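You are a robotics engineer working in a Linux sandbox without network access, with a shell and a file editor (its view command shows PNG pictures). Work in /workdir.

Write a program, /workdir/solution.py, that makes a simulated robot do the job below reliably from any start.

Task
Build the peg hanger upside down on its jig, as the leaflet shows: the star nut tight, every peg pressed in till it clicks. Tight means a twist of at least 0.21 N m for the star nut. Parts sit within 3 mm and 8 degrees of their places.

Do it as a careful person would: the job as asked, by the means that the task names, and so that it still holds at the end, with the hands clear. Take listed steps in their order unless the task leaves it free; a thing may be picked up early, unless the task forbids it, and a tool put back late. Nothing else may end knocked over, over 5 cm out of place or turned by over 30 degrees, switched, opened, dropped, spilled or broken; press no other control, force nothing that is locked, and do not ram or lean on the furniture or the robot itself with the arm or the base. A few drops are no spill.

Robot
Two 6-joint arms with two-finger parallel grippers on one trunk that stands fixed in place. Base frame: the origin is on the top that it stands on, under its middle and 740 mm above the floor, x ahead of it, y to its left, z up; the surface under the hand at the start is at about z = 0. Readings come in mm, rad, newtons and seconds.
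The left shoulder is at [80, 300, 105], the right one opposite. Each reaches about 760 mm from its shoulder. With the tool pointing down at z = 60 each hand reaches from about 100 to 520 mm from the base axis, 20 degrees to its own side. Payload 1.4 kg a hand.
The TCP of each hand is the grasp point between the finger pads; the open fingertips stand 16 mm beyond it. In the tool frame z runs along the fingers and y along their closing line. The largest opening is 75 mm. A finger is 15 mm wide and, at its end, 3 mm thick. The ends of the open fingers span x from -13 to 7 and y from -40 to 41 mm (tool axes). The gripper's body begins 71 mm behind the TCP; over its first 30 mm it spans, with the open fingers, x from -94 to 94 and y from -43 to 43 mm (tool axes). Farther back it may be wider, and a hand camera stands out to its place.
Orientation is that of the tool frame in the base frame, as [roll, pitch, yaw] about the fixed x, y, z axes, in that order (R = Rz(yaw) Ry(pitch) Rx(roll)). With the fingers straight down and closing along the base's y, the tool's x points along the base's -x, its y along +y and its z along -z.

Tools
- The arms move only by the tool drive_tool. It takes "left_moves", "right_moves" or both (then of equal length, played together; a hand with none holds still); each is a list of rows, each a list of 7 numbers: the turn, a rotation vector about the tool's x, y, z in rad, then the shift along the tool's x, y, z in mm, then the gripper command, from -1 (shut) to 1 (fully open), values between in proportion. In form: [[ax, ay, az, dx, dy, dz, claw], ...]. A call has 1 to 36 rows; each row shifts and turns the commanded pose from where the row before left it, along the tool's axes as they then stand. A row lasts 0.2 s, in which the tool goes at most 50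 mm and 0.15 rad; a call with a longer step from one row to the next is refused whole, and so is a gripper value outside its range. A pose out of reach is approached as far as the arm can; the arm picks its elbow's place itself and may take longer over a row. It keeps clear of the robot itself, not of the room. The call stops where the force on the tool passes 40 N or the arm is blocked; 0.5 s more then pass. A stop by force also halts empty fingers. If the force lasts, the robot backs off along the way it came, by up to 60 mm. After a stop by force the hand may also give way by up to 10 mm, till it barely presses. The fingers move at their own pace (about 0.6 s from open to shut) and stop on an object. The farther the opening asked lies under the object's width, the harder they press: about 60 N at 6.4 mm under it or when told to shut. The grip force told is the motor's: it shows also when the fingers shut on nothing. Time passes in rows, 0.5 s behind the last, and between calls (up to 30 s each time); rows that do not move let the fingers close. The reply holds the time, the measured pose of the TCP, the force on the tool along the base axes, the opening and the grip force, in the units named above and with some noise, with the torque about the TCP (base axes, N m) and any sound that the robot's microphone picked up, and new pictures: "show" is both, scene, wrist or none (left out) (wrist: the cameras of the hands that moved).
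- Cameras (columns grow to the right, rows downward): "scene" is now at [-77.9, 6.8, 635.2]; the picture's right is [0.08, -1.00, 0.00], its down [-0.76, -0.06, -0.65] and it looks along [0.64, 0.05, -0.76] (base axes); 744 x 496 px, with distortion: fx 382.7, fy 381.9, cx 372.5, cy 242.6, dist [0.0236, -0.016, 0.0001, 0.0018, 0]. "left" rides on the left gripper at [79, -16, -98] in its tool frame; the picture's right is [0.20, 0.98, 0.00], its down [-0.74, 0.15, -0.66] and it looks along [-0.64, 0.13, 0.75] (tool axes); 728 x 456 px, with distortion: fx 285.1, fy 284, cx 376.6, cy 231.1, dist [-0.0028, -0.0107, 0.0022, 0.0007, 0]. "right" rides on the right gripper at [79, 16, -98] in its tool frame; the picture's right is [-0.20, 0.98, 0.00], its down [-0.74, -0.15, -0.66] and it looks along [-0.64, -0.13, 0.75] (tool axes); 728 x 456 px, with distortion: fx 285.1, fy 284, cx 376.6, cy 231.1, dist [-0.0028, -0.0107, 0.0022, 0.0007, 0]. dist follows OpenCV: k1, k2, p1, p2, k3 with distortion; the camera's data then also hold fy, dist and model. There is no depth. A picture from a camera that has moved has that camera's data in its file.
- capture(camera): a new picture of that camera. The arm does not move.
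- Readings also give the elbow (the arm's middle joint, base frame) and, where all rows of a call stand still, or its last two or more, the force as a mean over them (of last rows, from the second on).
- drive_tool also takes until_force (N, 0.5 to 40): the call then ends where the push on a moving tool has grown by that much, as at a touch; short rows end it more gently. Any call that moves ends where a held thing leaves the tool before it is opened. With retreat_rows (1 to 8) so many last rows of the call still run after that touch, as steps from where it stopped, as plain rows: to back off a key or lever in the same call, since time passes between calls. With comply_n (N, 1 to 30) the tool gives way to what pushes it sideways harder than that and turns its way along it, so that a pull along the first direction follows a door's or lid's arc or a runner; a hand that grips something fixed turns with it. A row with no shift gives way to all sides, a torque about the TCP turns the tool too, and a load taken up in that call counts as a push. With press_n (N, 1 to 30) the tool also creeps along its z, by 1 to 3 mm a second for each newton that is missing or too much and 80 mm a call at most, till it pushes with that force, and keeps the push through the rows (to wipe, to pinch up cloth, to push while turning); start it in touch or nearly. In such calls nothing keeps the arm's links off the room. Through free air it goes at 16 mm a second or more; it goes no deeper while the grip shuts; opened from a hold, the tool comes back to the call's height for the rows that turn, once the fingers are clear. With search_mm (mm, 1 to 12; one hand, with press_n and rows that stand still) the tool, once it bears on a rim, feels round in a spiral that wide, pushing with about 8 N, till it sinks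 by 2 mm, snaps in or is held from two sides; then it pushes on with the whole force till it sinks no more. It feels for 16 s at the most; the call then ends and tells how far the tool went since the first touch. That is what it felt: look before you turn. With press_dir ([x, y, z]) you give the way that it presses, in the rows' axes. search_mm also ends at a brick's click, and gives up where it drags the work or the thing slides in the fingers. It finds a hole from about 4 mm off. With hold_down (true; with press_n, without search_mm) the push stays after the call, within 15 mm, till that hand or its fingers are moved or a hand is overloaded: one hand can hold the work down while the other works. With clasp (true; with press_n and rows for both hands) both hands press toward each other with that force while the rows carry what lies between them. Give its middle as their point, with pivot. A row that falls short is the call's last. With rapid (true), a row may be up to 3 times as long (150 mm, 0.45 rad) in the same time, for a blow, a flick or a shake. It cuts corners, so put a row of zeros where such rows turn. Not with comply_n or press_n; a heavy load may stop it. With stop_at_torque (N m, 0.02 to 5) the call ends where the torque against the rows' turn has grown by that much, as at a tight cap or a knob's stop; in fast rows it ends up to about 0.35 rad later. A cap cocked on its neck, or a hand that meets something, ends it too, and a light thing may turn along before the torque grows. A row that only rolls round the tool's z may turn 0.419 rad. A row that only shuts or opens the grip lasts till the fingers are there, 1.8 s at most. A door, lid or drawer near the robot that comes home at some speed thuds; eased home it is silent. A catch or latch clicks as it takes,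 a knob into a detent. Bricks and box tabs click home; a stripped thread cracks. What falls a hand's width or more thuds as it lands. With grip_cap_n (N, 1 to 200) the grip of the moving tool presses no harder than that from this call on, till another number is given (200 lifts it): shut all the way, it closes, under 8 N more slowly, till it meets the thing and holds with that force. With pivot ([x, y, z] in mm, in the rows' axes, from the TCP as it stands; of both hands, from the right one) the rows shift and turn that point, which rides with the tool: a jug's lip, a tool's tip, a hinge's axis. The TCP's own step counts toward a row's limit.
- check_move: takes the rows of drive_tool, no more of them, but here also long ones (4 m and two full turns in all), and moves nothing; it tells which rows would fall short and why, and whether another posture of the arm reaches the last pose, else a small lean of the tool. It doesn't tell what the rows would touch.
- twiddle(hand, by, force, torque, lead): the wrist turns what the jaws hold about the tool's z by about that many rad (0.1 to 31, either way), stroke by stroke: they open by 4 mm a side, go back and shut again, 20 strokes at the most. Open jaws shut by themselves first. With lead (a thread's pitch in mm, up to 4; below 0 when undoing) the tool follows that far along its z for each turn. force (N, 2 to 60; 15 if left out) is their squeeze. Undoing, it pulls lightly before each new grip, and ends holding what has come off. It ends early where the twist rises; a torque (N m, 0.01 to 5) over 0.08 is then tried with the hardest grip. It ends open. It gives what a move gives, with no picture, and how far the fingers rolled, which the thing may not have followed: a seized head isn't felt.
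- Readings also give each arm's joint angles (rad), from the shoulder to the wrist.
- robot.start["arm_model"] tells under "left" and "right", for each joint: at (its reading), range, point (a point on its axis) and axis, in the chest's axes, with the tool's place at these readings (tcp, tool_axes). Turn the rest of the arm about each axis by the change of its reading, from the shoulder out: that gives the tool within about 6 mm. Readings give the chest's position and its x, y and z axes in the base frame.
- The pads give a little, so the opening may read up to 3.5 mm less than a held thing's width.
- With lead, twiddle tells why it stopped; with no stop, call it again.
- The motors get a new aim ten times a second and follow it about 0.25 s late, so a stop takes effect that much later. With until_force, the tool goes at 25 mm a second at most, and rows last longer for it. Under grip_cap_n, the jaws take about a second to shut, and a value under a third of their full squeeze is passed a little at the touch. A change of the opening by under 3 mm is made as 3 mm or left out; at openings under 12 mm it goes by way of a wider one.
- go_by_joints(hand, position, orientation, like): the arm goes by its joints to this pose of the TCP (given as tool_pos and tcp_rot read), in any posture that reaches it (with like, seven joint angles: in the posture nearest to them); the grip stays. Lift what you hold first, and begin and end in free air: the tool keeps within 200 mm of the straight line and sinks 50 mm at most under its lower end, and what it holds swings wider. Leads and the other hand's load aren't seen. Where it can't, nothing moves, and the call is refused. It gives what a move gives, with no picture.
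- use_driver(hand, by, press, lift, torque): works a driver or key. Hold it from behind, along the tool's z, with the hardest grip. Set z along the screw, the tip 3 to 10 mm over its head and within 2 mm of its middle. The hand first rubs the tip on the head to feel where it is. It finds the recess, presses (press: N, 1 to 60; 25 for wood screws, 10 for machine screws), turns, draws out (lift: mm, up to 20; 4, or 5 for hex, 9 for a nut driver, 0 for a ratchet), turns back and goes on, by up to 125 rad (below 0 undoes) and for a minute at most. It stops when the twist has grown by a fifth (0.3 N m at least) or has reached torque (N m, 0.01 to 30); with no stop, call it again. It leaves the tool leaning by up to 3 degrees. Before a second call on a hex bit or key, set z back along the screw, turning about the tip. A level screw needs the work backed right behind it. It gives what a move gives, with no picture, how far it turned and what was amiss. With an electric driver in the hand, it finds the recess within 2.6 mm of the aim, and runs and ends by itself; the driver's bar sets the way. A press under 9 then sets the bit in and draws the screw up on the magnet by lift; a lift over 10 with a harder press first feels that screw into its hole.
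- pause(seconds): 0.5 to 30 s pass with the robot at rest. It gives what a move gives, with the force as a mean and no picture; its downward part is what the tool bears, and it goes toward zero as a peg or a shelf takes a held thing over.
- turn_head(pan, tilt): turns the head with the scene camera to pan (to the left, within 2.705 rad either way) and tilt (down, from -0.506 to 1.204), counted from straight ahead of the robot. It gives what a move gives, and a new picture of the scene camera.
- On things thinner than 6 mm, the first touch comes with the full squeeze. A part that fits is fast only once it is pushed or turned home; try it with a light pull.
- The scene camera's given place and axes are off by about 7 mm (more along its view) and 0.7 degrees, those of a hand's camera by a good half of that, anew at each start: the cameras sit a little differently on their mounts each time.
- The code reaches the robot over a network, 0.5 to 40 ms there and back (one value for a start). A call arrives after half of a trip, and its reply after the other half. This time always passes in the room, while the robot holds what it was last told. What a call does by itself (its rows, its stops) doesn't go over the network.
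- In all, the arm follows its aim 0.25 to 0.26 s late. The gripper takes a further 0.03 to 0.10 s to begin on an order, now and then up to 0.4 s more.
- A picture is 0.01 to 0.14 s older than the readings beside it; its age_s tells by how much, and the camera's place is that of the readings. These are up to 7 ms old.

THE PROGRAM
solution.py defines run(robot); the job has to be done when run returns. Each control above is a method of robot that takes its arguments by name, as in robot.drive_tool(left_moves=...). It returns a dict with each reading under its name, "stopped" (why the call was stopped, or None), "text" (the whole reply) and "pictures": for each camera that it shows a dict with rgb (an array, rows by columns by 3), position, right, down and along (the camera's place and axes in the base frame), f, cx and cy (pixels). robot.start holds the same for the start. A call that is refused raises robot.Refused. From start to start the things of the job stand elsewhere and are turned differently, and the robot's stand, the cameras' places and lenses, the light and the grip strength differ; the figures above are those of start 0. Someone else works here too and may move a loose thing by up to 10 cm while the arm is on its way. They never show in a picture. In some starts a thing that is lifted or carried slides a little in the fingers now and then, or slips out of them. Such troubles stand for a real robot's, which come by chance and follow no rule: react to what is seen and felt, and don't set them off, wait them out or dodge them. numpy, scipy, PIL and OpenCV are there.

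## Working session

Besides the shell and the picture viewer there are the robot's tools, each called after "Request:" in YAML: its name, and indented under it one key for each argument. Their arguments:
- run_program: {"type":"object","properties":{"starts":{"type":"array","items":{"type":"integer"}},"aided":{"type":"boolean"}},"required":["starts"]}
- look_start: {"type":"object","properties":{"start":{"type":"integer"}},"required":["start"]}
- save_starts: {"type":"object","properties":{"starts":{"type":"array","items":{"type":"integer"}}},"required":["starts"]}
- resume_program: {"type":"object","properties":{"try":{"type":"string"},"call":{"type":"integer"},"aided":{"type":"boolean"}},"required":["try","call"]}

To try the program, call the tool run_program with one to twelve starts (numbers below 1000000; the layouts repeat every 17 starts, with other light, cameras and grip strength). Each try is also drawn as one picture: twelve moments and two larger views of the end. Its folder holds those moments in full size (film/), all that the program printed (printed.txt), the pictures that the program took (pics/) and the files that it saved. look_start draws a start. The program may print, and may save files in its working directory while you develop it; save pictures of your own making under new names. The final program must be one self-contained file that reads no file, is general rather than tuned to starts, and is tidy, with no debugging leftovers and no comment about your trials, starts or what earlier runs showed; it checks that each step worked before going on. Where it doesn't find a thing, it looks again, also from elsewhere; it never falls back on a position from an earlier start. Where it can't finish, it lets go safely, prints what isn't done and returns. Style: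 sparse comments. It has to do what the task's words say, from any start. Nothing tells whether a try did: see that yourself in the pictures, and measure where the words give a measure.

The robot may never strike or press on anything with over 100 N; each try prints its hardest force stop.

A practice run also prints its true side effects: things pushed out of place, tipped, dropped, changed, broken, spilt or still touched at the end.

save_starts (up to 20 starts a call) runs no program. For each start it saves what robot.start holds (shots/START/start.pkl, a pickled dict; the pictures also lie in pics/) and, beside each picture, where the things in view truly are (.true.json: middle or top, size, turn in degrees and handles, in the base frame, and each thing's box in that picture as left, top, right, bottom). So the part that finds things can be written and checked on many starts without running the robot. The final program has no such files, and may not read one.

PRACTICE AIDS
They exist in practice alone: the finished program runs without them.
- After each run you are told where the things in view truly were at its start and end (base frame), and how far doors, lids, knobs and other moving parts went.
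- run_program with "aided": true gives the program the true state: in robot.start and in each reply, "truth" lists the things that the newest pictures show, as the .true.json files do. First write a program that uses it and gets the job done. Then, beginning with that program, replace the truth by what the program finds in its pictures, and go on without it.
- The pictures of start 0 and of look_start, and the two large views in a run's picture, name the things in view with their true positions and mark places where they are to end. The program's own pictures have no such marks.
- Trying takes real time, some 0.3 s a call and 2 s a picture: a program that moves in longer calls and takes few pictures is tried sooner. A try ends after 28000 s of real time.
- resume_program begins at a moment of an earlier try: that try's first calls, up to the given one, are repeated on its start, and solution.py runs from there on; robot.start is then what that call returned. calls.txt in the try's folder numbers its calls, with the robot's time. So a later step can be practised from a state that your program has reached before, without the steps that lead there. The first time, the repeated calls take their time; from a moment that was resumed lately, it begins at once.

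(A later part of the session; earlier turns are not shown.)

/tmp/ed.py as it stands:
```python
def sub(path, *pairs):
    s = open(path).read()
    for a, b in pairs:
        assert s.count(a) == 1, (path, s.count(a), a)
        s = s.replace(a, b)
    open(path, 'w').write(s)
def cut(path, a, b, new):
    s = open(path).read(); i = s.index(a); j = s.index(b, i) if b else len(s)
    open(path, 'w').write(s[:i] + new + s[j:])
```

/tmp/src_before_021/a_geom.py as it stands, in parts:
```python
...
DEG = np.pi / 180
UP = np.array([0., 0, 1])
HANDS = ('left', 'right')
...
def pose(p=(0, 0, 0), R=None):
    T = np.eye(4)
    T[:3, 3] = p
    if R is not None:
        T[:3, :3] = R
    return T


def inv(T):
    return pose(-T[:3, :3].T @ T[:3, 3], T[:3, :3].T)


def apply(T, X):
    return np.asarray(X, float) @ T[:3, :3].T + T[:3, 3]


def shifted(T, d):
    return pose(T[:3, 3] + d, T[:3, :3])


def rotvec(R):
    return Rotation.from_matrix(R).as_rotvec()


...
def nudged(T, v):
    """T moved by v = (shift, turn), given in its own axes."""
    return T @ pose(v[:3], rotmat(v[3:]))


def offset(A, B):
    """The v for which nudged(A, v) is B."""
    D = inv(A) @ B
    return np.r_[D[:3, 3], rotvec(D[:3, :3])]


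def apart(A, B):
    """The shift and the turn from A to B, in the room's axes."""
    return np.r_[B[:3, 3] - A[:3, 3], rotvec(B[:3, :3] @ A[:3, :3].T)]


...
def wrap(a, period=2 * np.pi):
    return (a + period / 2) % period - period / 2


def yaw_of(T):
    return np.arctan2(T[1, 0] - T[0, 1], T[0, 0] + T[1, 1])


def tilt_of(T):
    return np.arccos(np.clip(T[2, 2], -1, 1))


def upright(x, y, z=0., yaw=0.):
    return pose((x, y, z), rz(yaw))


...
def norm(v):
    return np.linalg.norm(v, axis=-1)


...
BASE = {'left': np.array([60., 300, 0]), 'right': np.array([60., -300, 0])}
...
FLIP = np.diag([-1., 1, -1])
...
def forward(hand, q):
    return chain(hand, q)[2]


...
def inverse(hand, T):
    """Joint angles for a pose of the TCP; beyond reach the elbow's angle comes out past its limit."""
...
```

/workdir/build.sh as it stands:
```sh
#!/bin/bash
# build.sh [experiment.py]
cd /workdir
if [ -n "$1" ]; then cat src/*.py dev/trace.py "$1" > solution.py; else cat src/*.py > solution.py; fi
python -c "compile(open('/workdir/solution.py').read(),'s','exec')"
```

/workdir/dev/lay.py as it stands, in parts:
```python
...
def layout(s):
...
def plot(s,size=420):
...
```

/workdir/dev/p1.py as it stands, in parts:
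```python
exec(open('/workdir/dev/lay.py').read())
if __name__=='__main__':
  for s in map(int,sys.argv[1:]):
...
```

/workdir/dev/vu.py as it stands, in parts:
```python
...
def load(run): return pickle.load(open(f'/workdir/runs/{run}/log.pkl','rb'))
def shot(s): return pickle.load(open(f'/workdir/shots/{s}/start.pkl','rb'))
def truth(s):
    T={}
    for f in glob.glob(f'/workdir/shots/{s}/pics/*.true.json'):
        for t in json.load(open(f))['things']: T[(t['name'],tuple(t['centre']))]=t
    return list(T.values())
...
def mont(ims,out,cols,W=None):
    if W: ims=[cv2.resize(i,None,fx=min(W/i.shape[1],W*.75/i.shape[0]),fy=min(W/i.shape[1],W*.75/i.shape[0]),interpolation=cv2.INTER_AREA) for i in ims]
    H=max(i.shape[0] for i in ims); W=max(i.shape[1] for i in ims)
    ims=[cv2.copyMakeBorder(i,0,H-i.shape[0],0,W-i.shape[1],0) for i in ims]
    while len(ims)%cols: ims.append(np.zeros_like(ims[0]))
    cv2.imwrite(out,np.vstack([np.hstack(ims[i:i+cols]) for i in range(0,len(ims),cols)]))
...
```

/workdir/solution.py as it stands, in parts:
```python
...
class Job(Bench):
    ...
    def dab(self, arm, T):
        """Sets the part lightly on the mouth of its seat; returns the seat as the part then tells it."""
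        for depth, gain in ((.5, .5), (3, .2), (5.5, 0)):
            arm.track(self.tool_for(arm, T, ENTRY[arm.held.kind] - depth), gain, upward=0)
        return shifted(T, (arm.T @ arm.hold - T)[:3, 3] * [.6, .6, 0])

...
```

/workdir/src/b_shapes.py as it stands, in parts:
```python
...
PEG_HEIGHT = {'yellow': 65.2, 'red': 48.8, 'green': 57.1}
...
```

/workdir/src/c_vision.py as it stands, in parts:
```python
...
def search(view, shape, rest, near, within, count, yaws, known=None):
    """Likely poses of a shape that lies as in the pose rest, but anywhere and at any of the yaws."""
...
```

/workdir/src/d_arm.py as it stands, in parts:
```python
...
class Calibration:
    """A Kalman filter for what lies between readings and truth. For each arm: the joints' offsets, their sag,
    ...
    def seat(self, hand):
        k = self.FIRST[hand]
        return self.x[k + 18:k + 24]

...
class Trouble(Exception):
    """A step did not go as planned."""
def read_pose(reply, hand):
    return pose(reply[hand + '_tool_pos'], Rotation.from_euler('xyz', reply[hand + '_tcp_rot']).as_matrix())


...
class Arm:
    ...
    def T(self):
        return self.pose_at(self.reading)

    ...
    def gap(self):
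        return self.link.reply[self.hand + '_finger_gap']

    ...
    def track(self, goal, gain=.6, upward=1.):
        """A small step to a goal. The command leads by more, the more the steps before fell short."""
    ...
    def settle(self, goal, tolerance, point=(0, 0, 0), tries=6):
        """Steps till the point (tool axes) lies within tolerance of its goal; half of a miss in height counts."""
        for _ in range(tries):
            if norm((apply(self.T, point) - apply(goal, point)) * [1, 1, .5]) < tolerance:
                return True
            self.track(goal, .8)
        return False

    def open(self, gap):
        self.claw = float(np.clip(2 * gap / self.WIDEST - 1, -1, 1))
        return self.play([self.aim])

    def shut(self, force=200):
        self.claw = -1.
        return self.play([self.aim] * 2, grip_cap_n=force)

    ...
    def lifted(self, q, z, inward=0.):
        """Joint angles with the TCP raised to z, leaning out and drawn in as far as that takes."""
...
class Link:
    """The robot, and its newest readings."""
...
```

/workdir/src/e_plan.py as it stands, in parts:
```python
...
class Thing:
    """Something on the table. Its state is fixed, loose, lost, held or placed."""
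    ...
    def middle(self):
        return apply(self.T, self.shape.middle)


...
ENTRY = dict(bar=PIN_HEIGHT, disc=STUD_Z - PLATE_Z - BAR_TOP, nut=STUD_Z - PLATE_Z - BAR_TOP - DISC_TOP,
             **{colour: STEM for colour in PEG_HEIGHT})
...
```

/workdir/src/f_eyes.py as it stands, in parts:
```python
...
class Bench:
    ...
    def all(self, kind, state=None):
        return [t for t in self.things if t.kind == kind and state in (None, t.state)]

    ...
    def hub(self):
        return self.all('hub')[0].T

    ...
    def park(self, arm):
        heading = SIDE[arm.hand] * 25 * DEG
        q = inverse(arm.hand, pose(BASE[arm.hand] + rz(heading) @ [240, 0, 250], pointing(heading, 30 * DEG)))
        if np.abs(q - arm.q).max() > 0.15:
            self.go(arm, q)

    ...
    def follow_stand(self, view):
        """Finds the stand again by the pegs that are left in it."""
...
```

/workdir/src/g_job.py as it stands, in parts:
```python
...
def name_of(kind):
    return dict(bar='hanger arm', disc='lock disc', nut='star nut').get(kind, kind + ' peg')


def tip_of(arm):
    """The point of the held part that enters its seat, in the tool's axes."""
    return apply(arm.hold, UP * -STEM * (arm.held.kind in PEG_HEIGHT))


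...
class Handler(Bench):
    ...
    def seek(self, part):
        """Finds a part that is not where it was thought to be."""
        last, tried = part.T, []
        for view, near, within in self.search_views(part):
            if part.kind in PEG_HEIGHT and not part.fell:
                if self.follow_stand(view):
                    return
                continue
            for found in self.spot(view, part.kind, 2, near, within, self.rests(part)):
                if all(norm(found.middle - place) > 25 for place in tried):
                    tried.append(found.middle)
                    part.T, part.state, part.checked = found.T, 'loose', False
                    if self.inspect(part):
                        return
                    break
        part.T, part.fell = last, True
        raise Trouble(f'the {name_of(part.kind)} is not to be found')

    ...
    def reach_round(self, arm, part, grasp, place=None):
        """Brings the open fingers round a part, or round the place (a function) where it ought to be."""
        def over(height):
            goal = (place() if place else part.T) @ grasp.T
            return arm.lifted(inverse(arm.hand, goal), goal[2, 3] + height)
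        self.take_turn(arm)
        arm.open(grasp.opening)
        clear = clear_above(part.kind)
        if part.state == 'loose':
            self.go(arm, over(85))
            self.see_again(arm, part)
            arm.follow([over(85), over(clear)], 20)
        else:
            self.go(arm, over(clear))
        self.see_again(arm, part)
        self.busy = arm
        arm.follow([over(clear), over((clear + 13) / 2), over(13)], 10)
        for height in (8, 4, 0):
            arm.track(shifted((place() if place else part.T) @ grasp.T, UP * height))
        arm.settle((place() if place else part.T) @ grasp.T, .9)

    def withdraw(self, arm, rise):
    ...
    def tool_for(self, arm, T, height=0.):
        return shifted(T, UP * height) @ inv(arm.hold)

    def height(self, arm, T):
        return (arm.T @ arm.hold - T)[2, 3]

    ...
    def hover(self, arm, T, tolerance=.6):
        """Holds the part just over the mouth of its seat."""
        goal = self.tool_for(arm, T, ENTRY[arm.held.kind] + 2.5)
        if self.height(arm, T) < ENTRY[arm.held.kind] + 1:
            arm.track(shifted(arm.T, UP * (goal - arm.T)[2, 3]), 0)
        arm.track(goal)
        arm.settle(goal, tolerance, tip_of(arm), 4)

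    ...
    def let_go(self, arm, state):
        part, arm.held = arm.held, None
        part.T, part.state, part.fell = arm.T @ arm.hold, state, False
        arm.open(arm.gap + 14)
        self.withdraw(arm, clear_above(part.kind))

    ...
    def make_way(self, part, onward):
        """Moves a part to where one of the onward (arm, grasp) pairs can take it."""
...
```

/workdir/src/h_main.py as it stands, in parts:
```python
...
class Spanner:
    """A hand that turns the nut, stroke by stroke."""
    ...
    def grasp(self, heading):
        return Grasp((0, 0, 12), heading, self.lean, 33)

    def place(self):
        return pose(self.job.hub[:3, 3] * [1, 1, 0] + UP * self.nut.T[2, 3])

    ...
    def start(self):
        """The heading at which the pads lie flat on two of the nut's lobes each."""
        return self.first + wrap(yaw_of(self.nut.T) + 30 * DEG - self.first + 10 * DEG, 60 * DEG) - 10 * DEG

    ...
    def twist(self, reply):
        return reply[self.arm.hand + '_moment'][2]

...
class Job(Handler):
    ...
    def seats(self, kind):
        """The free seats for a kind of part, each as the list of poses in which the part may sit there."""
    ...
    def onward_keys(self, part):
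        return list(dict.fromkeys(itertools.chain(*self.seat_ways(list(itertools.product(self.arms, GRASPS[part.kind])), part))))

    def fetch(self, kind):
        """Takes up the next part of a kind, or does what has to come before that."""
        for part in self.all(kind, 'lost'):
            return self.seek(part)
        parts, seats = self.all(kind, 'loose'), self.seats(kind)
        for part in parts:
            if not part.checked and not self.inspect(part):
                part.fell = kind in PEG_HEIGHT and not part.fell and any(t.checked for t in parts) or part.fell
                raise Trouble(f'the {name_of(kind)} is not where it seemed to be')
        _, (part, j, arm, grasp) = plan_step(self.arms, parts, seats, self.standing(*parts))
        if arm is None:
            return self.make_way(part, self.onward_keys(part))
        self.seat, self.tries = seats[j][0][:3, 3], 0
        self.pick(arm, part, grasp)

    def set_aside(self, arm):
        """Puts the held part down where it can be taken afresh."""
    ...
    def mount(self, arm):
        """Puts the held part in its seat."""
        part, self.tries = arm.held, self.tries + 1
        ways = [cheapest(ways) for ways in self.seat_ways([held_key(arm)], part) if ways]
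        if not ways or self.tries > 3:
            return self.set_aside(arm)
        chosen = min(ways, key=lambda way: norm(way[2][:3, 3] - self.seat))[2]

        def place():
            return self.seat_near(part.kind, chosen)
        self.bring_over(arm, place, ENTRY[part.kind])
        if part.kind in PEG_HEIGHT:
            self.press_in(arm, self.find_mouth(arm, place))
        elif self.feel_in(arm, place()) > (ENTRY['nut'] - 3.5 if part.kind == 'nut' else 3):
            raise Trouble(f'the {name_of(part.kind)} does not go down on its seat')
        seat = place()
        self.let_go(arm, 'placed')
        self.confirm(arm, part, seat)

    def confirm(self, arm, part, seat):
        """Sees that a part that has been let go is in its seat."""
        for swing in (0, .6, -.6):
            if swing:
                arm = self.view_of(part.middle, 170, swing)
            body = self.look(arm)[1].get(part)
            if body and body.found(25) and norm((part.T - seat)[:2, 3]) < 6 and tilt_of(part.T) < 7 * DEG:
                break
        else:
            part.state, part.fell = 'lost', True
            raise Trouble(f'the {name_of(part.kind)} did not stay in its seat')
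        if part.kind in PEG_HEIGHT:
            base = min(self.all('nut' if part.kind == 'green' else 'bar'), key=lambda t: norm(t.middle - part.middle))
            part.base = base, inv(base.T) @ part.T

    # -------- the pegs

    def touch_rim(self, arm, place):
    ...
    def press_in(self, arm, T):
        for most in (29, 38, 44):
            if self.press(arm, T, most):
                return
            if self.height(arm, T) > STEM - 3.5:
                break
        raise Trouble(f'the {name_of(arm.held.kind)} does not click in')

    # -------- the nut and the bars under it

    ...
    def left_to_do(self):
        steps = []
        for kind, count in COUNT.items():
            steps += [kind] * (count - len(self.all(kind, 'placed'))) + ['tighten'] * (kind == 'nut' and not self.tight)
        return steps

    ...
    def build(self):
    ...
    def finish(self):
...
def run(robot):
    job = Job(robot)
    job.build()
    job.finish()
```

```bash
cd /workdir && cat > /tmp/e1.py <<'EOF'
exec(open('/tmp/ed.py').read())
sub('src/g_job.py',
('''        def over(height):
            goal = (place() if place else part.T) @ grasp.T
            return arm.lifted(inverse(arm.hand, goal), goal[2, 3] + height)
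''','''        def goal(height=0.):
            return shifted((place() if place else part.T) @ grasp.T, UP * height)

        def over(height):
            return arm.lifted(inverse(arm.hand, goal()), goal(height)[2, 3])
'''),
('''            arm.track(shifted((place() if place else part.T) @ grasp.T, UP * height))
        arm.settle((place() if place else part.T) @ grasp.T, .9)
''','''            arm.track(goal(height))
        arm.settle(goal(), .9)
'''),
('''            if part.kind in PEG_HEIGHT and not part.fell:
                if self.follow_stand(view):
                    return
                continue
''','''            if part.kind in PEG_HEIGHT and not part.fell:
                if not self.follow_stand(view):
                    continue
                if norm(offset(last, part.T) * [1, 1, 1, 50, 50, 50]) > 10:
                    return
                part.state, part.fell = 'lost', True
'''),
('''        if part.kind in PEG_HEIGHT and not part.fell:
            part.home =''','''        if part.kind in PEG_HEIGHT and tilt_of(part.T) < .2:
            part.home ='''),
)
sub('src/h_main.py',
('''                part.fell = kind in PEG_HEIGHT and not part.fell and any(t.checked for t in parts) or part.fell
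''',''),
('''        if arm is None:
            return self.make_way(part, self.onward_keys(part))
        self.seat, self.tries = seats[j][0][:3, 3], 0
''','''        self.seat, self.tries = seats[j][0][:3, 3], 0
        if arm is None:
            return self.make_way(part, self.onward_keys(part))
'''),
('''        seat = place()
        self.let_go(arm, 'placed')
        self.confirm(arm, part, seat)
''','''        seat = place()
        self.let_go(arm, 'placed')
        if part.kind in PEG_HEIGHT:
            base = min(self.all('nut' if part.kind == 'green' else 'bar'), key=lambda t: norm(t.middle - part.middle))
            part.T = pose(seat[:3, 3], part.T[:3, :3])
            part.base = base, inv(base.T) @ part.T
        else:
            self.confirm(arm, part, seat)
'''),
('''                break
        else:
            part.state, part.fell = 'lost', True
            raise Trouble(f'the {name_of(part.kind)} did not stay in its seat')
        if part.kind in PEG_HEIGHT:
            base = min(self.all('nut' if part.kind == 'green' else 'bar'), key=lambda t: norm(t.middle - part.middle))
            part.base = base, inv(base.T) @ part.T
''','''                return
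        part.state, part.fell = 'lost', True
        raise Trouble(f'the {name_of(part.kind)} did not stay in its seat')
'''),
('''                break
        raise Trouble(f'the {name_of(arm.held.kind)} does not click in')
''','''                break
        if self.height(arm, T) > 1.5:
            raise Trouble(f'the {name_of(arm.held.kind)} does not click in')
'''),
('''    job.build()
    job.finish()
''','''    try:
        job.build()
    finally:
        job.finish()
'''))
EOF
python /tmp/e1.py
cat > dev/trace.py <<'EOF'


# ======== development harness (not part of the final program) ========
import pickle, time, os, traceback
np.set_printoptions(suppress=True, linewidth=200, precision=1, floatmode='fixed')
LOG = open('trace.txt', 'w'); LOOKS = []; CALLS = []; T0 = time.time(); NCALL = [0]
def say(*a):
    print(f'[{NCALL[0]}]', *a, file=LOG, flush=True)
def _wrap(cls, name, before=None, after=None):
    f = getattr(cls, name)
    def g(self, *a, **k):
        if before: before(self, *a, **k)
        r = f(self, *a, **k)
        if after: after(self, r, *a, **k)
        return r
    setattr(cls, name, g)
_call = Link.call
def _traced(self, tool, **kw):
    r = _call(self, tool, **kw); NCALL[0] += 1
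    CALLS.append((tool, kw, {k: v for k, v in r.items() if k != 'pictures'}))
    extra = [l for l in r['text'].split('\n') if l and not re.match(r'(left|right)_|t:|chest|head|(left|right) joints', l)]
    if (extra and tool not in ('capture', 'turn_head')) or r['stopped']: say('   ', tool, r['stopped'], extra)
    return r
Link.call = _traced
def _after_look(self, r, arm, *a, **k):
    view, bodies = r
    say(f'look#{len(LOOKS)}', arm.hand[0], 'cam', offset(view.expected, view.T) * [1, 1, 1, 57, 57, 57],
        ' '.join(f"{t.kind[:2]}{'*' if b.held else ''}:{b.support:.2f}/{b.seen:.0f}" for t, b in bodies.items() if b.seen > 8))
    if arm.held in bodies:
        b = bodies[arm.held]; M = arm.mount
        A, B = M @ b.expected, M @ b.T
        say('      hold moved (tool axes)', B[:3, 3] - A[:3, 3], rotvec(B[:3, :3] @ A[:3, :3].T) * 57, 'part at', (inv(self.hub) @ arm.T @ arm.hold)[:3, 3], rotvec((inv(self.hub) @ arm.T @ arm.hold)[:3, :3]) * 57.3)
    LOOKS.append(dict(n=NCALL[0], hand=arm.hand, rgb=view.rgb.astype(np.uint8), K=view.K, dist=view.dist, T=view.T, expected=view.expected, spread=view.spread, hidden=np.packbits(view.hidden),
        bodies=[(t.kind, t.state, b.T, b.expected, b.slack, b.held, b.support, b.seen) for t, b in bodies.items()], mount=arm.mount, gap=arm.gap, hub=self.hub))
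_wrap(Bench, 'look', after=_after_look)
def _after_settle(self, r, goal, tol, point=(0, 0, 0), *a, **k):
    say('   settle', r, 'miss', apply(self.T, point) - apply(goal, point), 'lag', (self.aim - self.reading) * 1000)
_wrap(Arm, 'settle', after=_after_settle)
def _after_track(self, r, goal, *a, **k):
    say('      track miss', apart(goal, self.T) * [1, 1, 1, 57, 57, 57], 'lead', apart(forward(self.hand, self.wanted), forward(self.hand, self.aim))[:3], 'F', np.array(r[self.hand + '_force']))
_wrap(Arm, 'track', after=_after_track)
_wrap(Arm, 'shut', after=lambda s, r, *a, **k: say('   . shut', s.gap, r[s.hand + '_grasp_force']))
def _cal(s, r, arm):
    k = Calibration.FIRST[arm.hand]; x = s.calibration.x
    say('calibrated', arm.hand, x[k:k + 6] * 57.3, x[k + 18:k + 24] * [1, 1, 1, 57, 57, 57], 'hub', s.hub[:2, 3], round(yaw_of(s.hub) * 57.3, 1))
_wrap(Bench, 'calibrate', after=_cal)
def _where(t): return f'{t.kind}{t.T[:3, 3].round().astype(int).tolist()}{yaw_of(t.T) * 57.3:.0f}' + (f'/tilt{tilt_of(t.T) * 57.3:.0f}' if tilt_of(t.T) > .05 else '')
_wrap(Bench, 'survey', after=lambda s, r: say('survey', *[_where(t) + '?' * (t.state == 'lost') for t in s.things]))
_wrap(Job, 'pick', before=lambda s, arm, part, g: say('PICK', arm.hand, _where(part), 'lean', round(g.lean * 57.3), 'w', g.width, 'at', g.T[:3, 3], 'heading', round(yaw_of(pose(R=g.T[:3, :3] @ FLIP)) * 57.3), f'real {time.time() - T0:.0f}'))
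for _n in ('seek', 'make_way', 'drag', 'straighten'):
    _wrap(Job, _n, before=lambda s, part, *a, _n=_n: say(_n.upper(), _where(part), 'fell' * part.fell), after=lambda s, r, part, *a, _n=_n: say(_n, 'ends', r, _where(part)))
_wrap(Job, 'inspect', after=lambda s, r, part: say('   . inspect', r, _where(part)))
_wrap(Job, 'follow_stand', after=lambda s, r, v: say('follow_stand', r, _where(s.all('stand')[0])))
_wrap(Job, 'put_down', before=lambda s, arm, T: say('PUT DOWN', T[:3, 3], round(yaw_of(T) * 57.3), round(tilt_of(T) * 57.3)))
_wrap(Job, 'feel_in', after=lambda s, r, arm, T: say('   feel_in left', round(r, 1)))
_wrap(Spanner, 'stroke', after=lambda s, r, push: say('   . stroke', r, 'h', round(s.height, 1), 'twist', s.twist(s.job.link.reply), 'push', push))
_wrap(Spanner, '__init__', after=lambda s, r, job: say('SPANNER', s.arm.hand, round(s.lean * 57.3), round(s.first * 57.3), round(s.last * 57.3), 'h', round(s.height, 1)))
_wrap(Spanner, 'screw', after=lambda s, r, h: assembly(s.job, f'screwed {r} {s.height:.1f}'))
_wrap(Spanner, 'square', after=lambda s, r: assembly(s.job, 'squared'))
_init = Trouble.__init__
def _trouble(self, *a): say('TROUBLE', *a); _init(self, *a)
Trouble.__init__ = _trouble
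def _pack(job, v):
    if isinstance(v, Thing): return {'$thing': job.things.index(v)}
    if isinstance(v, Arm): return {'$arm': job.arms.index(v)}
    if isinstance(v, (list, tuple)): return type(v)(_pack(job, x) for x in v)
    return v
def _unpack(job, v):
    if isinstance(v, dict) and '$thing' in v: return job.things[v['$thing']]
    if isinstance(v, dict) and '$arm' in v: return job.arms[v['$arm']]
    if isinstance(v, (list, tuple)): return type(v)(_unpack(job, x) for x in v)
    return v
def checkpoint(job, name):
    P = lambda o, *but: {k: _pack(job, v) for k, v in vars(o).items() if k not in but}
    state = dict(things=[P(t, 'shape') for t in job.things], cal=vars(job.calibration), arms=[P(a, 'link', 'calibration') for a in job.arms], n=NCALL[0],
        rest=P(job, 'things', 'arms', 'link', 'calibration'), reply={k: v for k, v in job.link.reply.items() if k != 'pictures'})
    os.makedirs('cp', exist_ok=True)
    pickle.dump(state, open(f'cp_{NCALL[0]:04d}_{name}.pkl', 'wb'))
def restore(robot, path, pause=True):
    state = pickle.load(open('/workdir/runs/' + path, 'rb'))
    class Fake: start = {**state['reply'], 'pictures': pickle.load(open('/workdir/shots/0/start.pkl', 'rb'))['pictures']}
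    job = Job(Fake); job.link.robot = robot
    job.things = [Thing(d['kind'], d['T']) for d in state['things']]
    for o, d in [*zip(job.things, state['things']), *zip(job.arms, state['arms']), (job, state['rest'])]:
        vars(o).update({k: _unpack(job, v) for k, v in d.items()})
    vars(job.calibration).update(state['cal'])
    NCALL[0] = state['n']
    return job
def _before_advance(job):
    holder = any(a.held for a in job.arms)
    checkpoint(job, job.left_to_do()[0] + '_held' * holder)
_wrap(Job, 'advance', before=_before_advance)
def assembly(job, label=''):
    J = job.jig
    say('   ASSEMBLY', label, ' '.join(f"{t.kind[:2]}{(inv(J) @ t.T)[:3, 3] if t.kind not in PEG_HEIGHT else ''}{wrap(yaw_of(inv(J) @ t.T), np.pi / 2 if t.kind != 'nut' else np.pi / 3) * 57.3:.1f}" for t in job.things if t.state == 'placed'))
_wrap(Job, 'confirm', after=lambda s, r, arm, part, seat: say('   seated', part.kind, offset(seat, part.T) * [1, 1, 1, 57, 57, 57]))
_wrap(Job, 'finish', after=lambda s, r: (assembly(s, 'end'), checkpoint(s, 'end')) if s.things else None)
def _tipoff(job, arm, T): return apply(arm.T, tip_of(arm)) - (T[:3, 3] + UP * (ENTRY[arm.held.kind] if arm.held.kind not in PEG_HEIGHT else 0))
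_wrap(Job, 'dab', after=lambda s, r, arm, T: say('   . dab off', _tipoff(s, arm, T).round(2).tolist(), 'F', np.array(s.link.reply[arm.hand + '_force'])))
_wrap(Job, 'touch_rim', after=lambda s, r, arm, place: say('   . rim off', _tipoff(s, arm, place()).round(2).tolist()))
_wrap(Job, 'press', after=lambda s, r, arm, T, most: say('   PRESS', r, 'height', round(s.height(arm, T), 1)))
def run(robot):
    try:
        experiment(robot)
    except Exception:
        say(traceback.format_exc()); print(traceback.format_exc()[-1200:])
    finally:
        pickle.dump(LOOKS, open('looks.pkl', 'wb')); pickle.dump(CALLS, open('calls.pkl', 'wb')); say(f'real {time.time() - T0:.0f}')
def whole(job):
    try:
        job.build()
    finally:
        job.finish()
EOF
sed -i "/os.makedirs('cp'/d" dev/trace.py
cat > dev/full.py <<'EOF'
def experiment(robot):
    whole(Job(robot))
EOF
cat > dev/lint.py <<'EOF'
import ast,builtins,sys,glob,re,collections
src=''.join(open(f).read() for f in sorted(glob.glob('/workdir/src/*.py')))
tree=ast.parse(src)
import symtable
top=symtable.symtable(src,'s','exec'); G={s.get_name() for s in top.get_symbols() if s.is_assigned() or s.is_imported() or s.is_namespace()}
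used=set()
def walk(t):
    for s in t.get_symbols():
        if s.is_referenced() and (s.is_global() or t is top):
            used.add(s.get_name())
            if s.get_name() not in G and not hasattr(builtins,s.get_name()): print('undefined',s.get_name(),'in',t.get_name(),t.get_lineno())
        if t is not top and t.get_type()=='function' and s.is_local() and not s.is_referenced() and s.get_name() not in('_','self') and not any(s.get_name() in [x.get_name() for x in c.get_symbols()] for c in t.get_children()): print('unused local',s.get_name(),'in',t.get_name())
    for c in t.get_children(): walk(c)
walk(top)
print('unused globals',G-used)
loads=collections.Counter(n.attr for n in ast.walk(tree) if isinstance(n,ast.Attribute) and isinstance(n.ctx,ast.Load))
stores={n.attr for n in ast.walk(tree) if isinstance(n,ast.Attribute) and isinstance(n.ctx,ast.Store)}
defs=set()
for c in ast.walk(tree):
    if isinstance(c,ast.ClassDef):
        for n in c.body:
            if isinstance(n,ast.FunctionDef): defs.add(n.name)
            if isinstance(n,ast.Assign): defs|={x.id for t in n.targets for x in ast.walk(t) if isinstance(x,ast.Name)}
print('unused attrs',{a for a in stores|defs if a not in loads and not a.startswith('__')})
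own={n.attr for n in ast.walk(tree) if isinstance(n,ast.Attribute) and isinstance(n.ctx,ast.Load) and re.search(r'(self|arm|job|part|thing|view|body|spanner|bar|grasp|peg)$',ast.unparse(n.value))}
print('unknown attrs',own-stores-defs)
print('long lines',[i+1 for i,l in enumerate(src.split('\n')) if len(l)>140], 'lines',src.count('\n'))
EOF
python dev/lint.py; ./build.sh dev/full.py
```

```text
unused local a in rounded
unused local centre in lathe
unused local count in lathe
unused local .0 in genexpr
unused local .0 in genexpr
unused local star in nut_shape
unused local side in finger_shape
unused local .0 in genexpr
unused local .0 in genexpr
unused local solids in fit
unused local .0 in genexpr
unused local at in search
unused local origin in search
unused local root in hand_balls
unused local points in arm_balls
unused local axes in arm_balls
unused local points in upper_arm_balls
unused local last in rows_to
unused local .0 in genexpr
unused local .0 in genexpr
unused local floor in grasps_of
unused local width in grasps_of
unused local height in grasps_of
unused local deep in grasps_of
unused local shallow in grasps_of
unused local obstacles in approach
unused local gaps in costs
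unused local taken in best
unused local .0 in genexpr
unused local arm in path_margin
unused local obstacles in path_margin
unused local on_tool in path_margin
unused local .0 in genexpr
unused local .0 in genexpr
unused local kind in all
unused local state in all
unused local but in standing
unused local free in follow_stand
unused local .0 in genexpr
unused local .0 in genexpr
unused local but in blockers
unused local target in view_of
unused local distance in view_of
unused local swing in view_of
unused local .0 in genexpr
unused local .0 in genexpr
unused local stand in resting_places
unused local obstacles in resting_places
unused local yaws in resting_places
unused local middle in resting_places
unused local .0 in genexpr
unused local onward in drag
unused local start in drag
unused local .0 in genexpr
unused local obstacles in __init__
unused local rise in swing
unused local z in seats
unused local bar in seats
unused local .0 in genexpr
unused local options in seat_ways
unused local .0 in genexpr
unused globals {'peg_shape', 'grasps_of', 'finger_shape', 'run'}
unused attrs {'on_level'}
unknown attrs set()
long lines [] lines 2215
```

```bash
cd /workdir && cat > dev/mock.py <<'EOF'
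exec(open('/workdir/dev/lay.py').read())
class Mock:
    class Refused(Exception): pass
    def __init__(s,n):
        s.start=shot(n); s.r={k:v for k,v in s.start.items()}; s.T={h:read_pose(s.r,h) for h in HANDS}; s.width=0; s.n=0; s.rows=0; s.looks=0
    def reply(s):
        s.n+=1; s.r=dict(s.r,text='',stopped=None)
        for h in HANDS: s.r[h+'_tool_pos']=s.T[h][:3,3].tolist(); s.r[h+'_tcp_rot']=Rotation.from_matrix(s.T[h][:3,:3]).as_euler('xyz').tolist()
        return s.r
    def drive_tool(s,**k):
        for h in HANDS:
            for row in k.get(h+'_moves',()):
                assert norm(np.array(row[3:6]))<=50 and norm(np.array(row[:3]))<=.15,row
                s.T[h]=nudged(s.T[h],np.r_[row[3:6],row[:3]]); s.rows+=1
                s.r[h+'_finger_gap']=s.width if row[6]<=-1 and 'grip_cap_n' in k else s.r[h+'_finger_gap'] if row[6]<=-1 else (row[6]+1)/2*75
        return s.reply()
    def pause(s,**k): return s.reply()
    def go_by_joints(s,**k): return s.reply()
class FB:
    support=1
    def found(s,*a): return True
VERB=os.environ.get('V')
class MJ(Job):
    def get_ready(s):
        s.H,s.things=layout(s.s); s.calibration.x[[3,27]]=-2.3*DEG
        if s.jit:
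            rng=np.random.default_rng(s.jit); M=upright(*rng.normal(0,6,2),0,rng.normal(0,1)*DEG)
            for t in s.things: t.T=M@t.T
            for k in (0,24): s.calibration.x[k:k+6]+=rng.normal(0,1,6)*np.array([.6,.6,.6,1.5,1.5,1.5])*DEG
        s.all('stand')[0].state='loose'
        for arm in s.arms: s.park(arm)
        s.table=ConvexHull([t.middle[:2] for t in s.things]+[b[:2] for b in BASE.values()]).equations
        s.calibrated=list(s.arms); s.all('hub')[0].state='placed'; s.log=[]
    def look(s,arm,hold_slack=None):
        s.link.robot.looks+=1
        for t in s.things:
            if norm((t.T-arm.T)[:2,3])<260: t.checked=True
        return None,{t:FB() for t in s.things}
    def pick(s,arm,part,g):
        s.link.robot.width=g.width-1.5; s.log.append(f'{part.kind[0]}{arm.hand[0].upper()}{g.lean/DEG:.0f}')
        if VERB: print('pick',s.log[-1],part.T[:3,3])
        super().pick(arm,part,g)
    def drag(s,part,onward):
        a=part.T; r=super().drag(part,onward); s.log.append(f'DRAG{r}{(part.T-a)[:2,3].round()}'); return r
    def put_down(s,arm,T): s.log.append(f'PUT{T[:3,3].round()}t{tilt_of(T)/DEG:.0f}'); super().put_down(arm,T)
    def feel_in(s,arm,T):
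        s.hover(arm,T); s.dab(arm,T); arm.track(s.tool_for(arm,T,8.5 if arm.held.kind=='nut' else 0)); return s.height(arm,T)
    def find_mouth(s,arm,place):
        s.hover(arm,shifted(place(),[0,4,0])); s.hover(arm,place()); s.dab(arm,place()); return place()
    def press(s,arm,T,most): arm.track(s.tool_for(arm,T)); return True
    def tighten(s):
        s.link.robot.width=32
        for b in s.all('bar'): b.T=b.T@upright(0,0,0,2*DEG)
        super().tighten()
Spanner.twist=lambda s,r:1. if s.height<0 else .1
if __name__=='__main__':
  for n in sys.argv[1:]:
    n,jit=map(int,(n+':0').split(':')[:2])
    t0=time.time(); r=Mock(n); job=MJ(r); job.s=n; job.jit=jit
    job.build(); job.finish(); print(n,jit,' '.join(job.log),'calls',r.n,'rows',r.rows,'looks',r.looks,'cpu',round(time.time()-t0),flush=True)
EOF
export OMP_NUM_THREADS=1 OPENBLAS_NUM_THREADS=1; (timeout 500 python dev/mock.py 0 15 > /tmp/m1.txt 2>&1 &  timeout 500 python dev/mock.py 3 16 > /tmp/m2.txt 2>&1; wait); cat /tmp/m1.txt /tmp/m2.txt
```

```text
The peg hanger is built.
0 0 bL5 bL15 bL10 bL10 dL15 nR25 yL25 yR20 yL30 yR15 rR25 rL35 rR15 rR20 gR25 calls 582 rows 2276 looks 113 cpu 20
Traceback (most recent call last):
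  File "/workdir/dev/mock.py", line 60, in <module>
    job.build(); job.finish(); print(n,jit,' '.join(job.log),'calls',r.n,'rows',r.rows,'looks',r.looks,'cpu',round(time.time()-t0),flush=True)
    ~~~~~~~~~^^
  File "/workdir/src/h_main.py", line 369, in build
    self.advance()
    ~~~~~~~~~~~~^^
  File "/workdir/src/h_main.py", line 344, in advance
    self.get_ready()
    ~~~~~~~~~~~~~~^^
  File "/workdir/dev/mock.py", line 30, in get_ready
    s.all('stand')[0].state='loose'
    ~~~~~~~~~~~~~~^^^
IndexError: list index out of range
Trying again: no hand can get at the hanger arm
Trying again: no hand can get at the hanger arm
Trying again: no hand can get at the hanger arm
Trying again: no hand can get at the hanger arm
Trying again: no hand can get at the hanger arm
Trying again: no hand can get at the hanger arm
Trying again: no hand can get at the hanger arm
Trying again: no hand can get at the hanger arm
Trying again: no hand can get at the hanger arm
Trying again: no hand can get at the hanger arm
Trying again: no hand can get at the hanger arm
Trying again: no hand can get at the hanger arm
Trying again: no hand can get at the hanger arm
Trying again: no hand can get at the hanger arm
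Trying again: no hand can get at the hanger arm
Trying again: no hand can get at the hanger arm
Trying again: no hand can get at the hanger arm
Not done: hanger arm, lock disc, star nut, tightening the star nut, yellow peg, yellow peg, yellow peg, yellow peg, red peg, red peg, red peg, red peg, green peg
3 0 bR10 bR10 bR30 DRAGFalse[0. 0.] DRAGFalse[0. 0.] DRAGFalse[0. 0.] DRAGFalse[0. 0.] DRAGFalse[0. 0.] DRAGFalse[0. 0.] DRAGFalse[0. 0.] DRAGFalse[0. 0.] DRAGFalse[0. 0.] DRAGFalse[0. 0.] DRAGFalse[0. 0.] DRAGFalse[0. 0.] DRAGFalse[0. 0.] DRAGFalse[0. 0.] DRAGFalse[0. 0.] DRAGFalse[0. 0.] DRAGFalse[0. 0.] calls 72 rows 278 looks 20 cpu 24
Traceback (most recent call last):
  File "/workdir/dev/mock.py", line 60, in <module>
    job.build(); job.finish(); print(n,jit,' '.join(job.log),'calls',r.n,'rows',r.rows,'looks',r.looks,'cpu',round(time.time()-t0),flush=True)
    ~~~~~~~~~^^
  File "/workdir/src/h_main.py", line 369, in build
    self.advance()
    ~~~~~~~~~~~~^^
  File "/workdir/src/h_main.py", line 344, in advance
    self.get_ready()
    ~~~~~~~~~~~~~~^^
  File "/workdir/dev/mock.py", line 30, in get_ready
    s.all('stand')[0].state='loose'
    ~~~~~~~~~~~~~~^^^
IndexError: list index out of range
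```

```bash
cd /workdir && export OMP_NUM_THREADS=1; python - <<'EOF'
exec(open('/workdir/dev/lay.py').read())
for s in (3,15,16):
    print(s)
    for t in truth(s): print('  ',t['name'],t['centre'],t['yaw'],t.get('size'))
mont([plot(s,600) for s in (3,15,16)],'/tmp/l.png',3)
EOF
```

```text
3
   hanger arm [319.0, -109.0, 9.0] 2.0 [146.0, 16.0, 18.0]
   hanger arm [334.0, 24.0, 9.0] -1.0 [146.0, 16.0, 18.0]
   hanger arm [334.0, 79.0, 9.0] 178.0 [146.0, 16.0, 18.0]
   hanger arm [308.0, 180.0, 9.0] 0.0 [146.0, 16.0, 18.0]
   lock disc [460.0, -62.0, 9.0] -110.0 [80.0, 80.0, 18.0]
   large yellow peg [253.0, -540.0, 43.0] -80.0 [15.0, 18.0, 75.0]
   small red peg [243.0, -489.0, 34.0] -80.0 [15.0, 18.0, 59.0]
   large yellow peg [295.0, -479.0, 43.0] -80.0 [15.0, 18.0, 75.0]
   small red peg [262.0, -591.0, 34.0] -80.0 [15.0, 18.0, 59.0]
   large yellow peg [346.0, -470.0, 43.0] -80.0 [15.0, 18.0, 75.0]
   small red peg [304.0, -530.0, 34.0] -80.0 [15.0, 18.0, 59.0]
   large yellow peg [364.0, -572.0, 43.0] -80.0 [15.0, 18.0, 75.0]
   small red peg [355.0, -521.0, 34.0] -80.0 [15.0, 18.0, 59.0]
   star nut [491.0, -453.0, 17.0] -107.0 [33.0, 33.0, 33.0]
   green peg [313.0, -582.0, 39.0] -80.0 [15.0, 18.0, 67.0]
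   peg stand [304.0, -530.0, 8.0] -80.0 [156.0, 156.0, 15.0]
15
   hanger arm [523.0, 191.0, 9.0] -44.0 [146.0, 16.0, 18.0]
   hanger arm [377.0, 271.0, 9.0] -39.0 [146.0, 16.0, 18.0]
   hanger arm [636.0, 281.0, 9.0] 136.0 [146.0, 16.0, 18.0]
   hanger arm [563.0, 241.0, 9.0] -39.0 [146.0, 16.0, 18.0]
   lock disc [674.0, 125.0, 9.0] -131.0 [80.0, 80.0, 18.0]
   large yellow peg [125.0, -61.0, 43.0] -102.0 [15.0, 18.0, 75.0]
   small red peg [136.0, -10.0, 34.0] -102.0 [15.0, 18.0, 59.0]
   large yellow peg [187.0, -20.0, 43.0] -102.0 [15.0, 18.0, 75.0]
   small red peg [115.0, -112.0, 34.0] -102.0 [15.0, 18.0, 59.0]
   large yellow peg [238.0, -31.0, 43.0] -102.0 [15.0, 18.0, 75.0]
   small red peg [176.0, -71.0, 34.0] -102.0 [15.0, 18.0, 59.0]
   large yellow peg [217.0, -133.0, 43.0] -102.0 [15.0, 18.0, 75.0]
   small red peg [227.0, -82.0, 34.0] -102.0 [15.0, 18.0, 59.0]
   star nut [257.0, -214.0, 17.0] -144.0 [33.0, 33.0, 33.0]
   green peg [166.0, -122.0, 39.0] -102.0 [15.0, 18.0, 67.0]
   hanger hub [332.0, 92.0, 72.0] -90.0 [88.0, 88.0, 133.0]
16
   hanger arm [481.0, 301.0, 9.0] -68.0 [146.0, 16.0, 18.0]
   hanger arm [542.0, 402.0, 9.0] -70.0 [146.0, 16.0, 18.0]
   hanger arm [618.0, 433.0, 9.0] 140.0 [146.0, 16.0, 18.0]
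   hanger arm [687.0, 460.0, 9.0] -32.0 [146.0, 16.0, 18.0]
   lock disc [739.0, 201.0, 9.0] -132.0 [80.0, 80.0, 18.0]
   large yellow peg [186.0, 49.0, 43.0] -115.0 [15.0, 18.0, 75.0]
   small red peg [208.0, 96.0, 34.0] -115.0 [15.0, 18.0, 59.0]
   large yellow peg [255.0, 74.0, 43.0] -115.0 [15.0, 18.0, 75.0]
   small red peg [164.0, 2.0, 34.0] -115.0 [15.0, 18.0, 59.0]
   large yellow peg [302.0, 52.0, 43.0] -115.0 [15.0, 18.0, 75.0]
   small red peg [233.0, 27.0, 34.0] -115.0 [15.0, 18.0, 59.0]
   large yellow peg [258.0, -42.0, 43.0] -115.0 [15.0, 18.0, 75.0]
   small red peg [280.0, 5.0, 34.0] -115.0 [15.0, 18.0, 59.0]
   star nut [379.0, -105.0, 17.0] -131.0 [33.0, 33.0, 33.0]
   green peg [211.0, -20.0, 39.0] -115.0 [15.0, 18.0, 67.0]
   leaflet [579.0, -139.0, 133.0] -132.0 [420.0, 193.0, 265.0]
```

View /tmp/l.png

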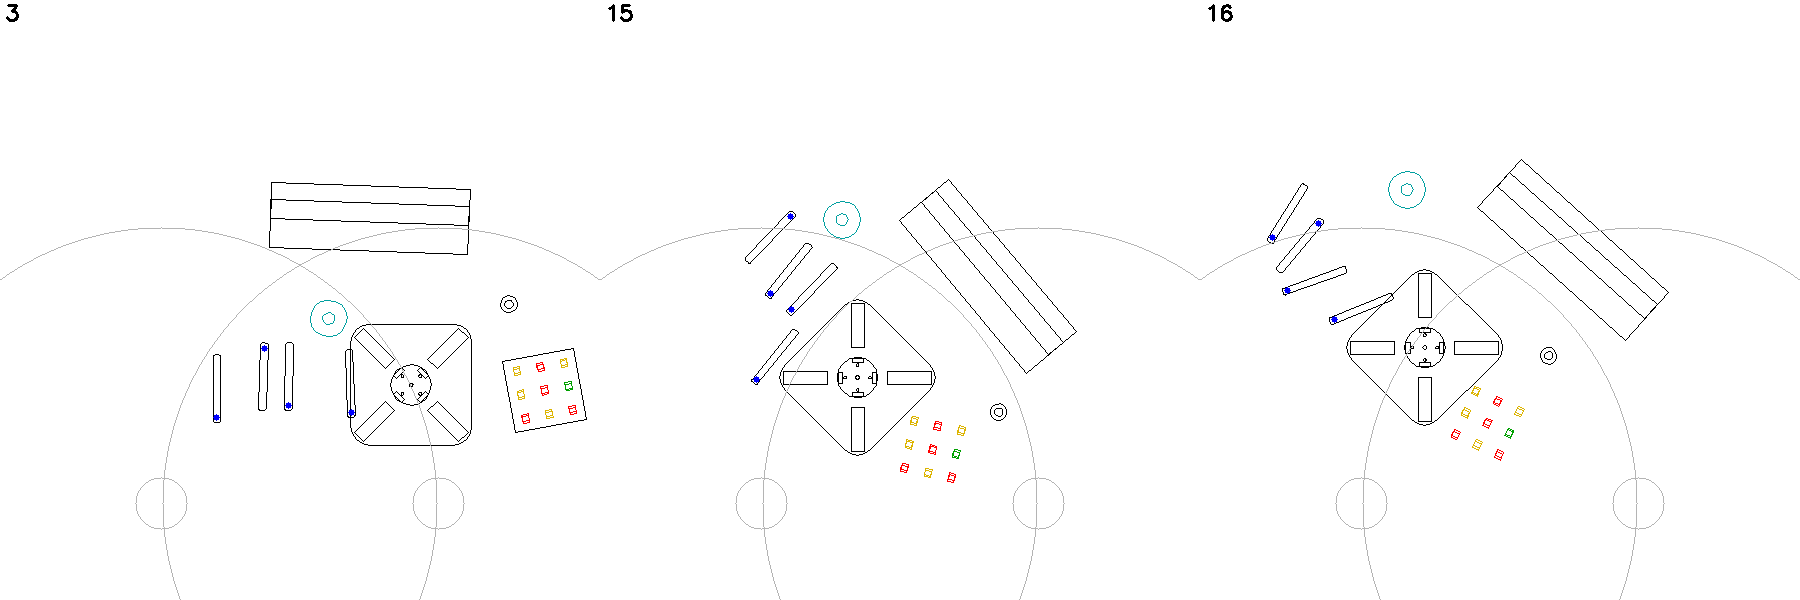

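```bash
cd /workdir && ls shots/3/pics; python - <<'EOF'
import cv2,numpy as np,glob
ims=[cv2.imread(glob.glob(f'/workdir/shots/{s}/pics/*{c}.png')[0]) for s,c in ((3,'scene'),(3,'right'),(16,'scene'),(16,'left'))]
ims=[cv2.resize(i,(900,600)) for i in ims]
cv2.imwrite('/tmp/l.png',np.vstack([np.hstack(ims[:2]),np.hstack(ims[2:])]))
EOF
```

```text
000_left.json
000_left.png
000_left.true.json
000_right.json
000_right.png
000_right.true.json
000_scene.json
000_scene.png
000_scene.true.json
```

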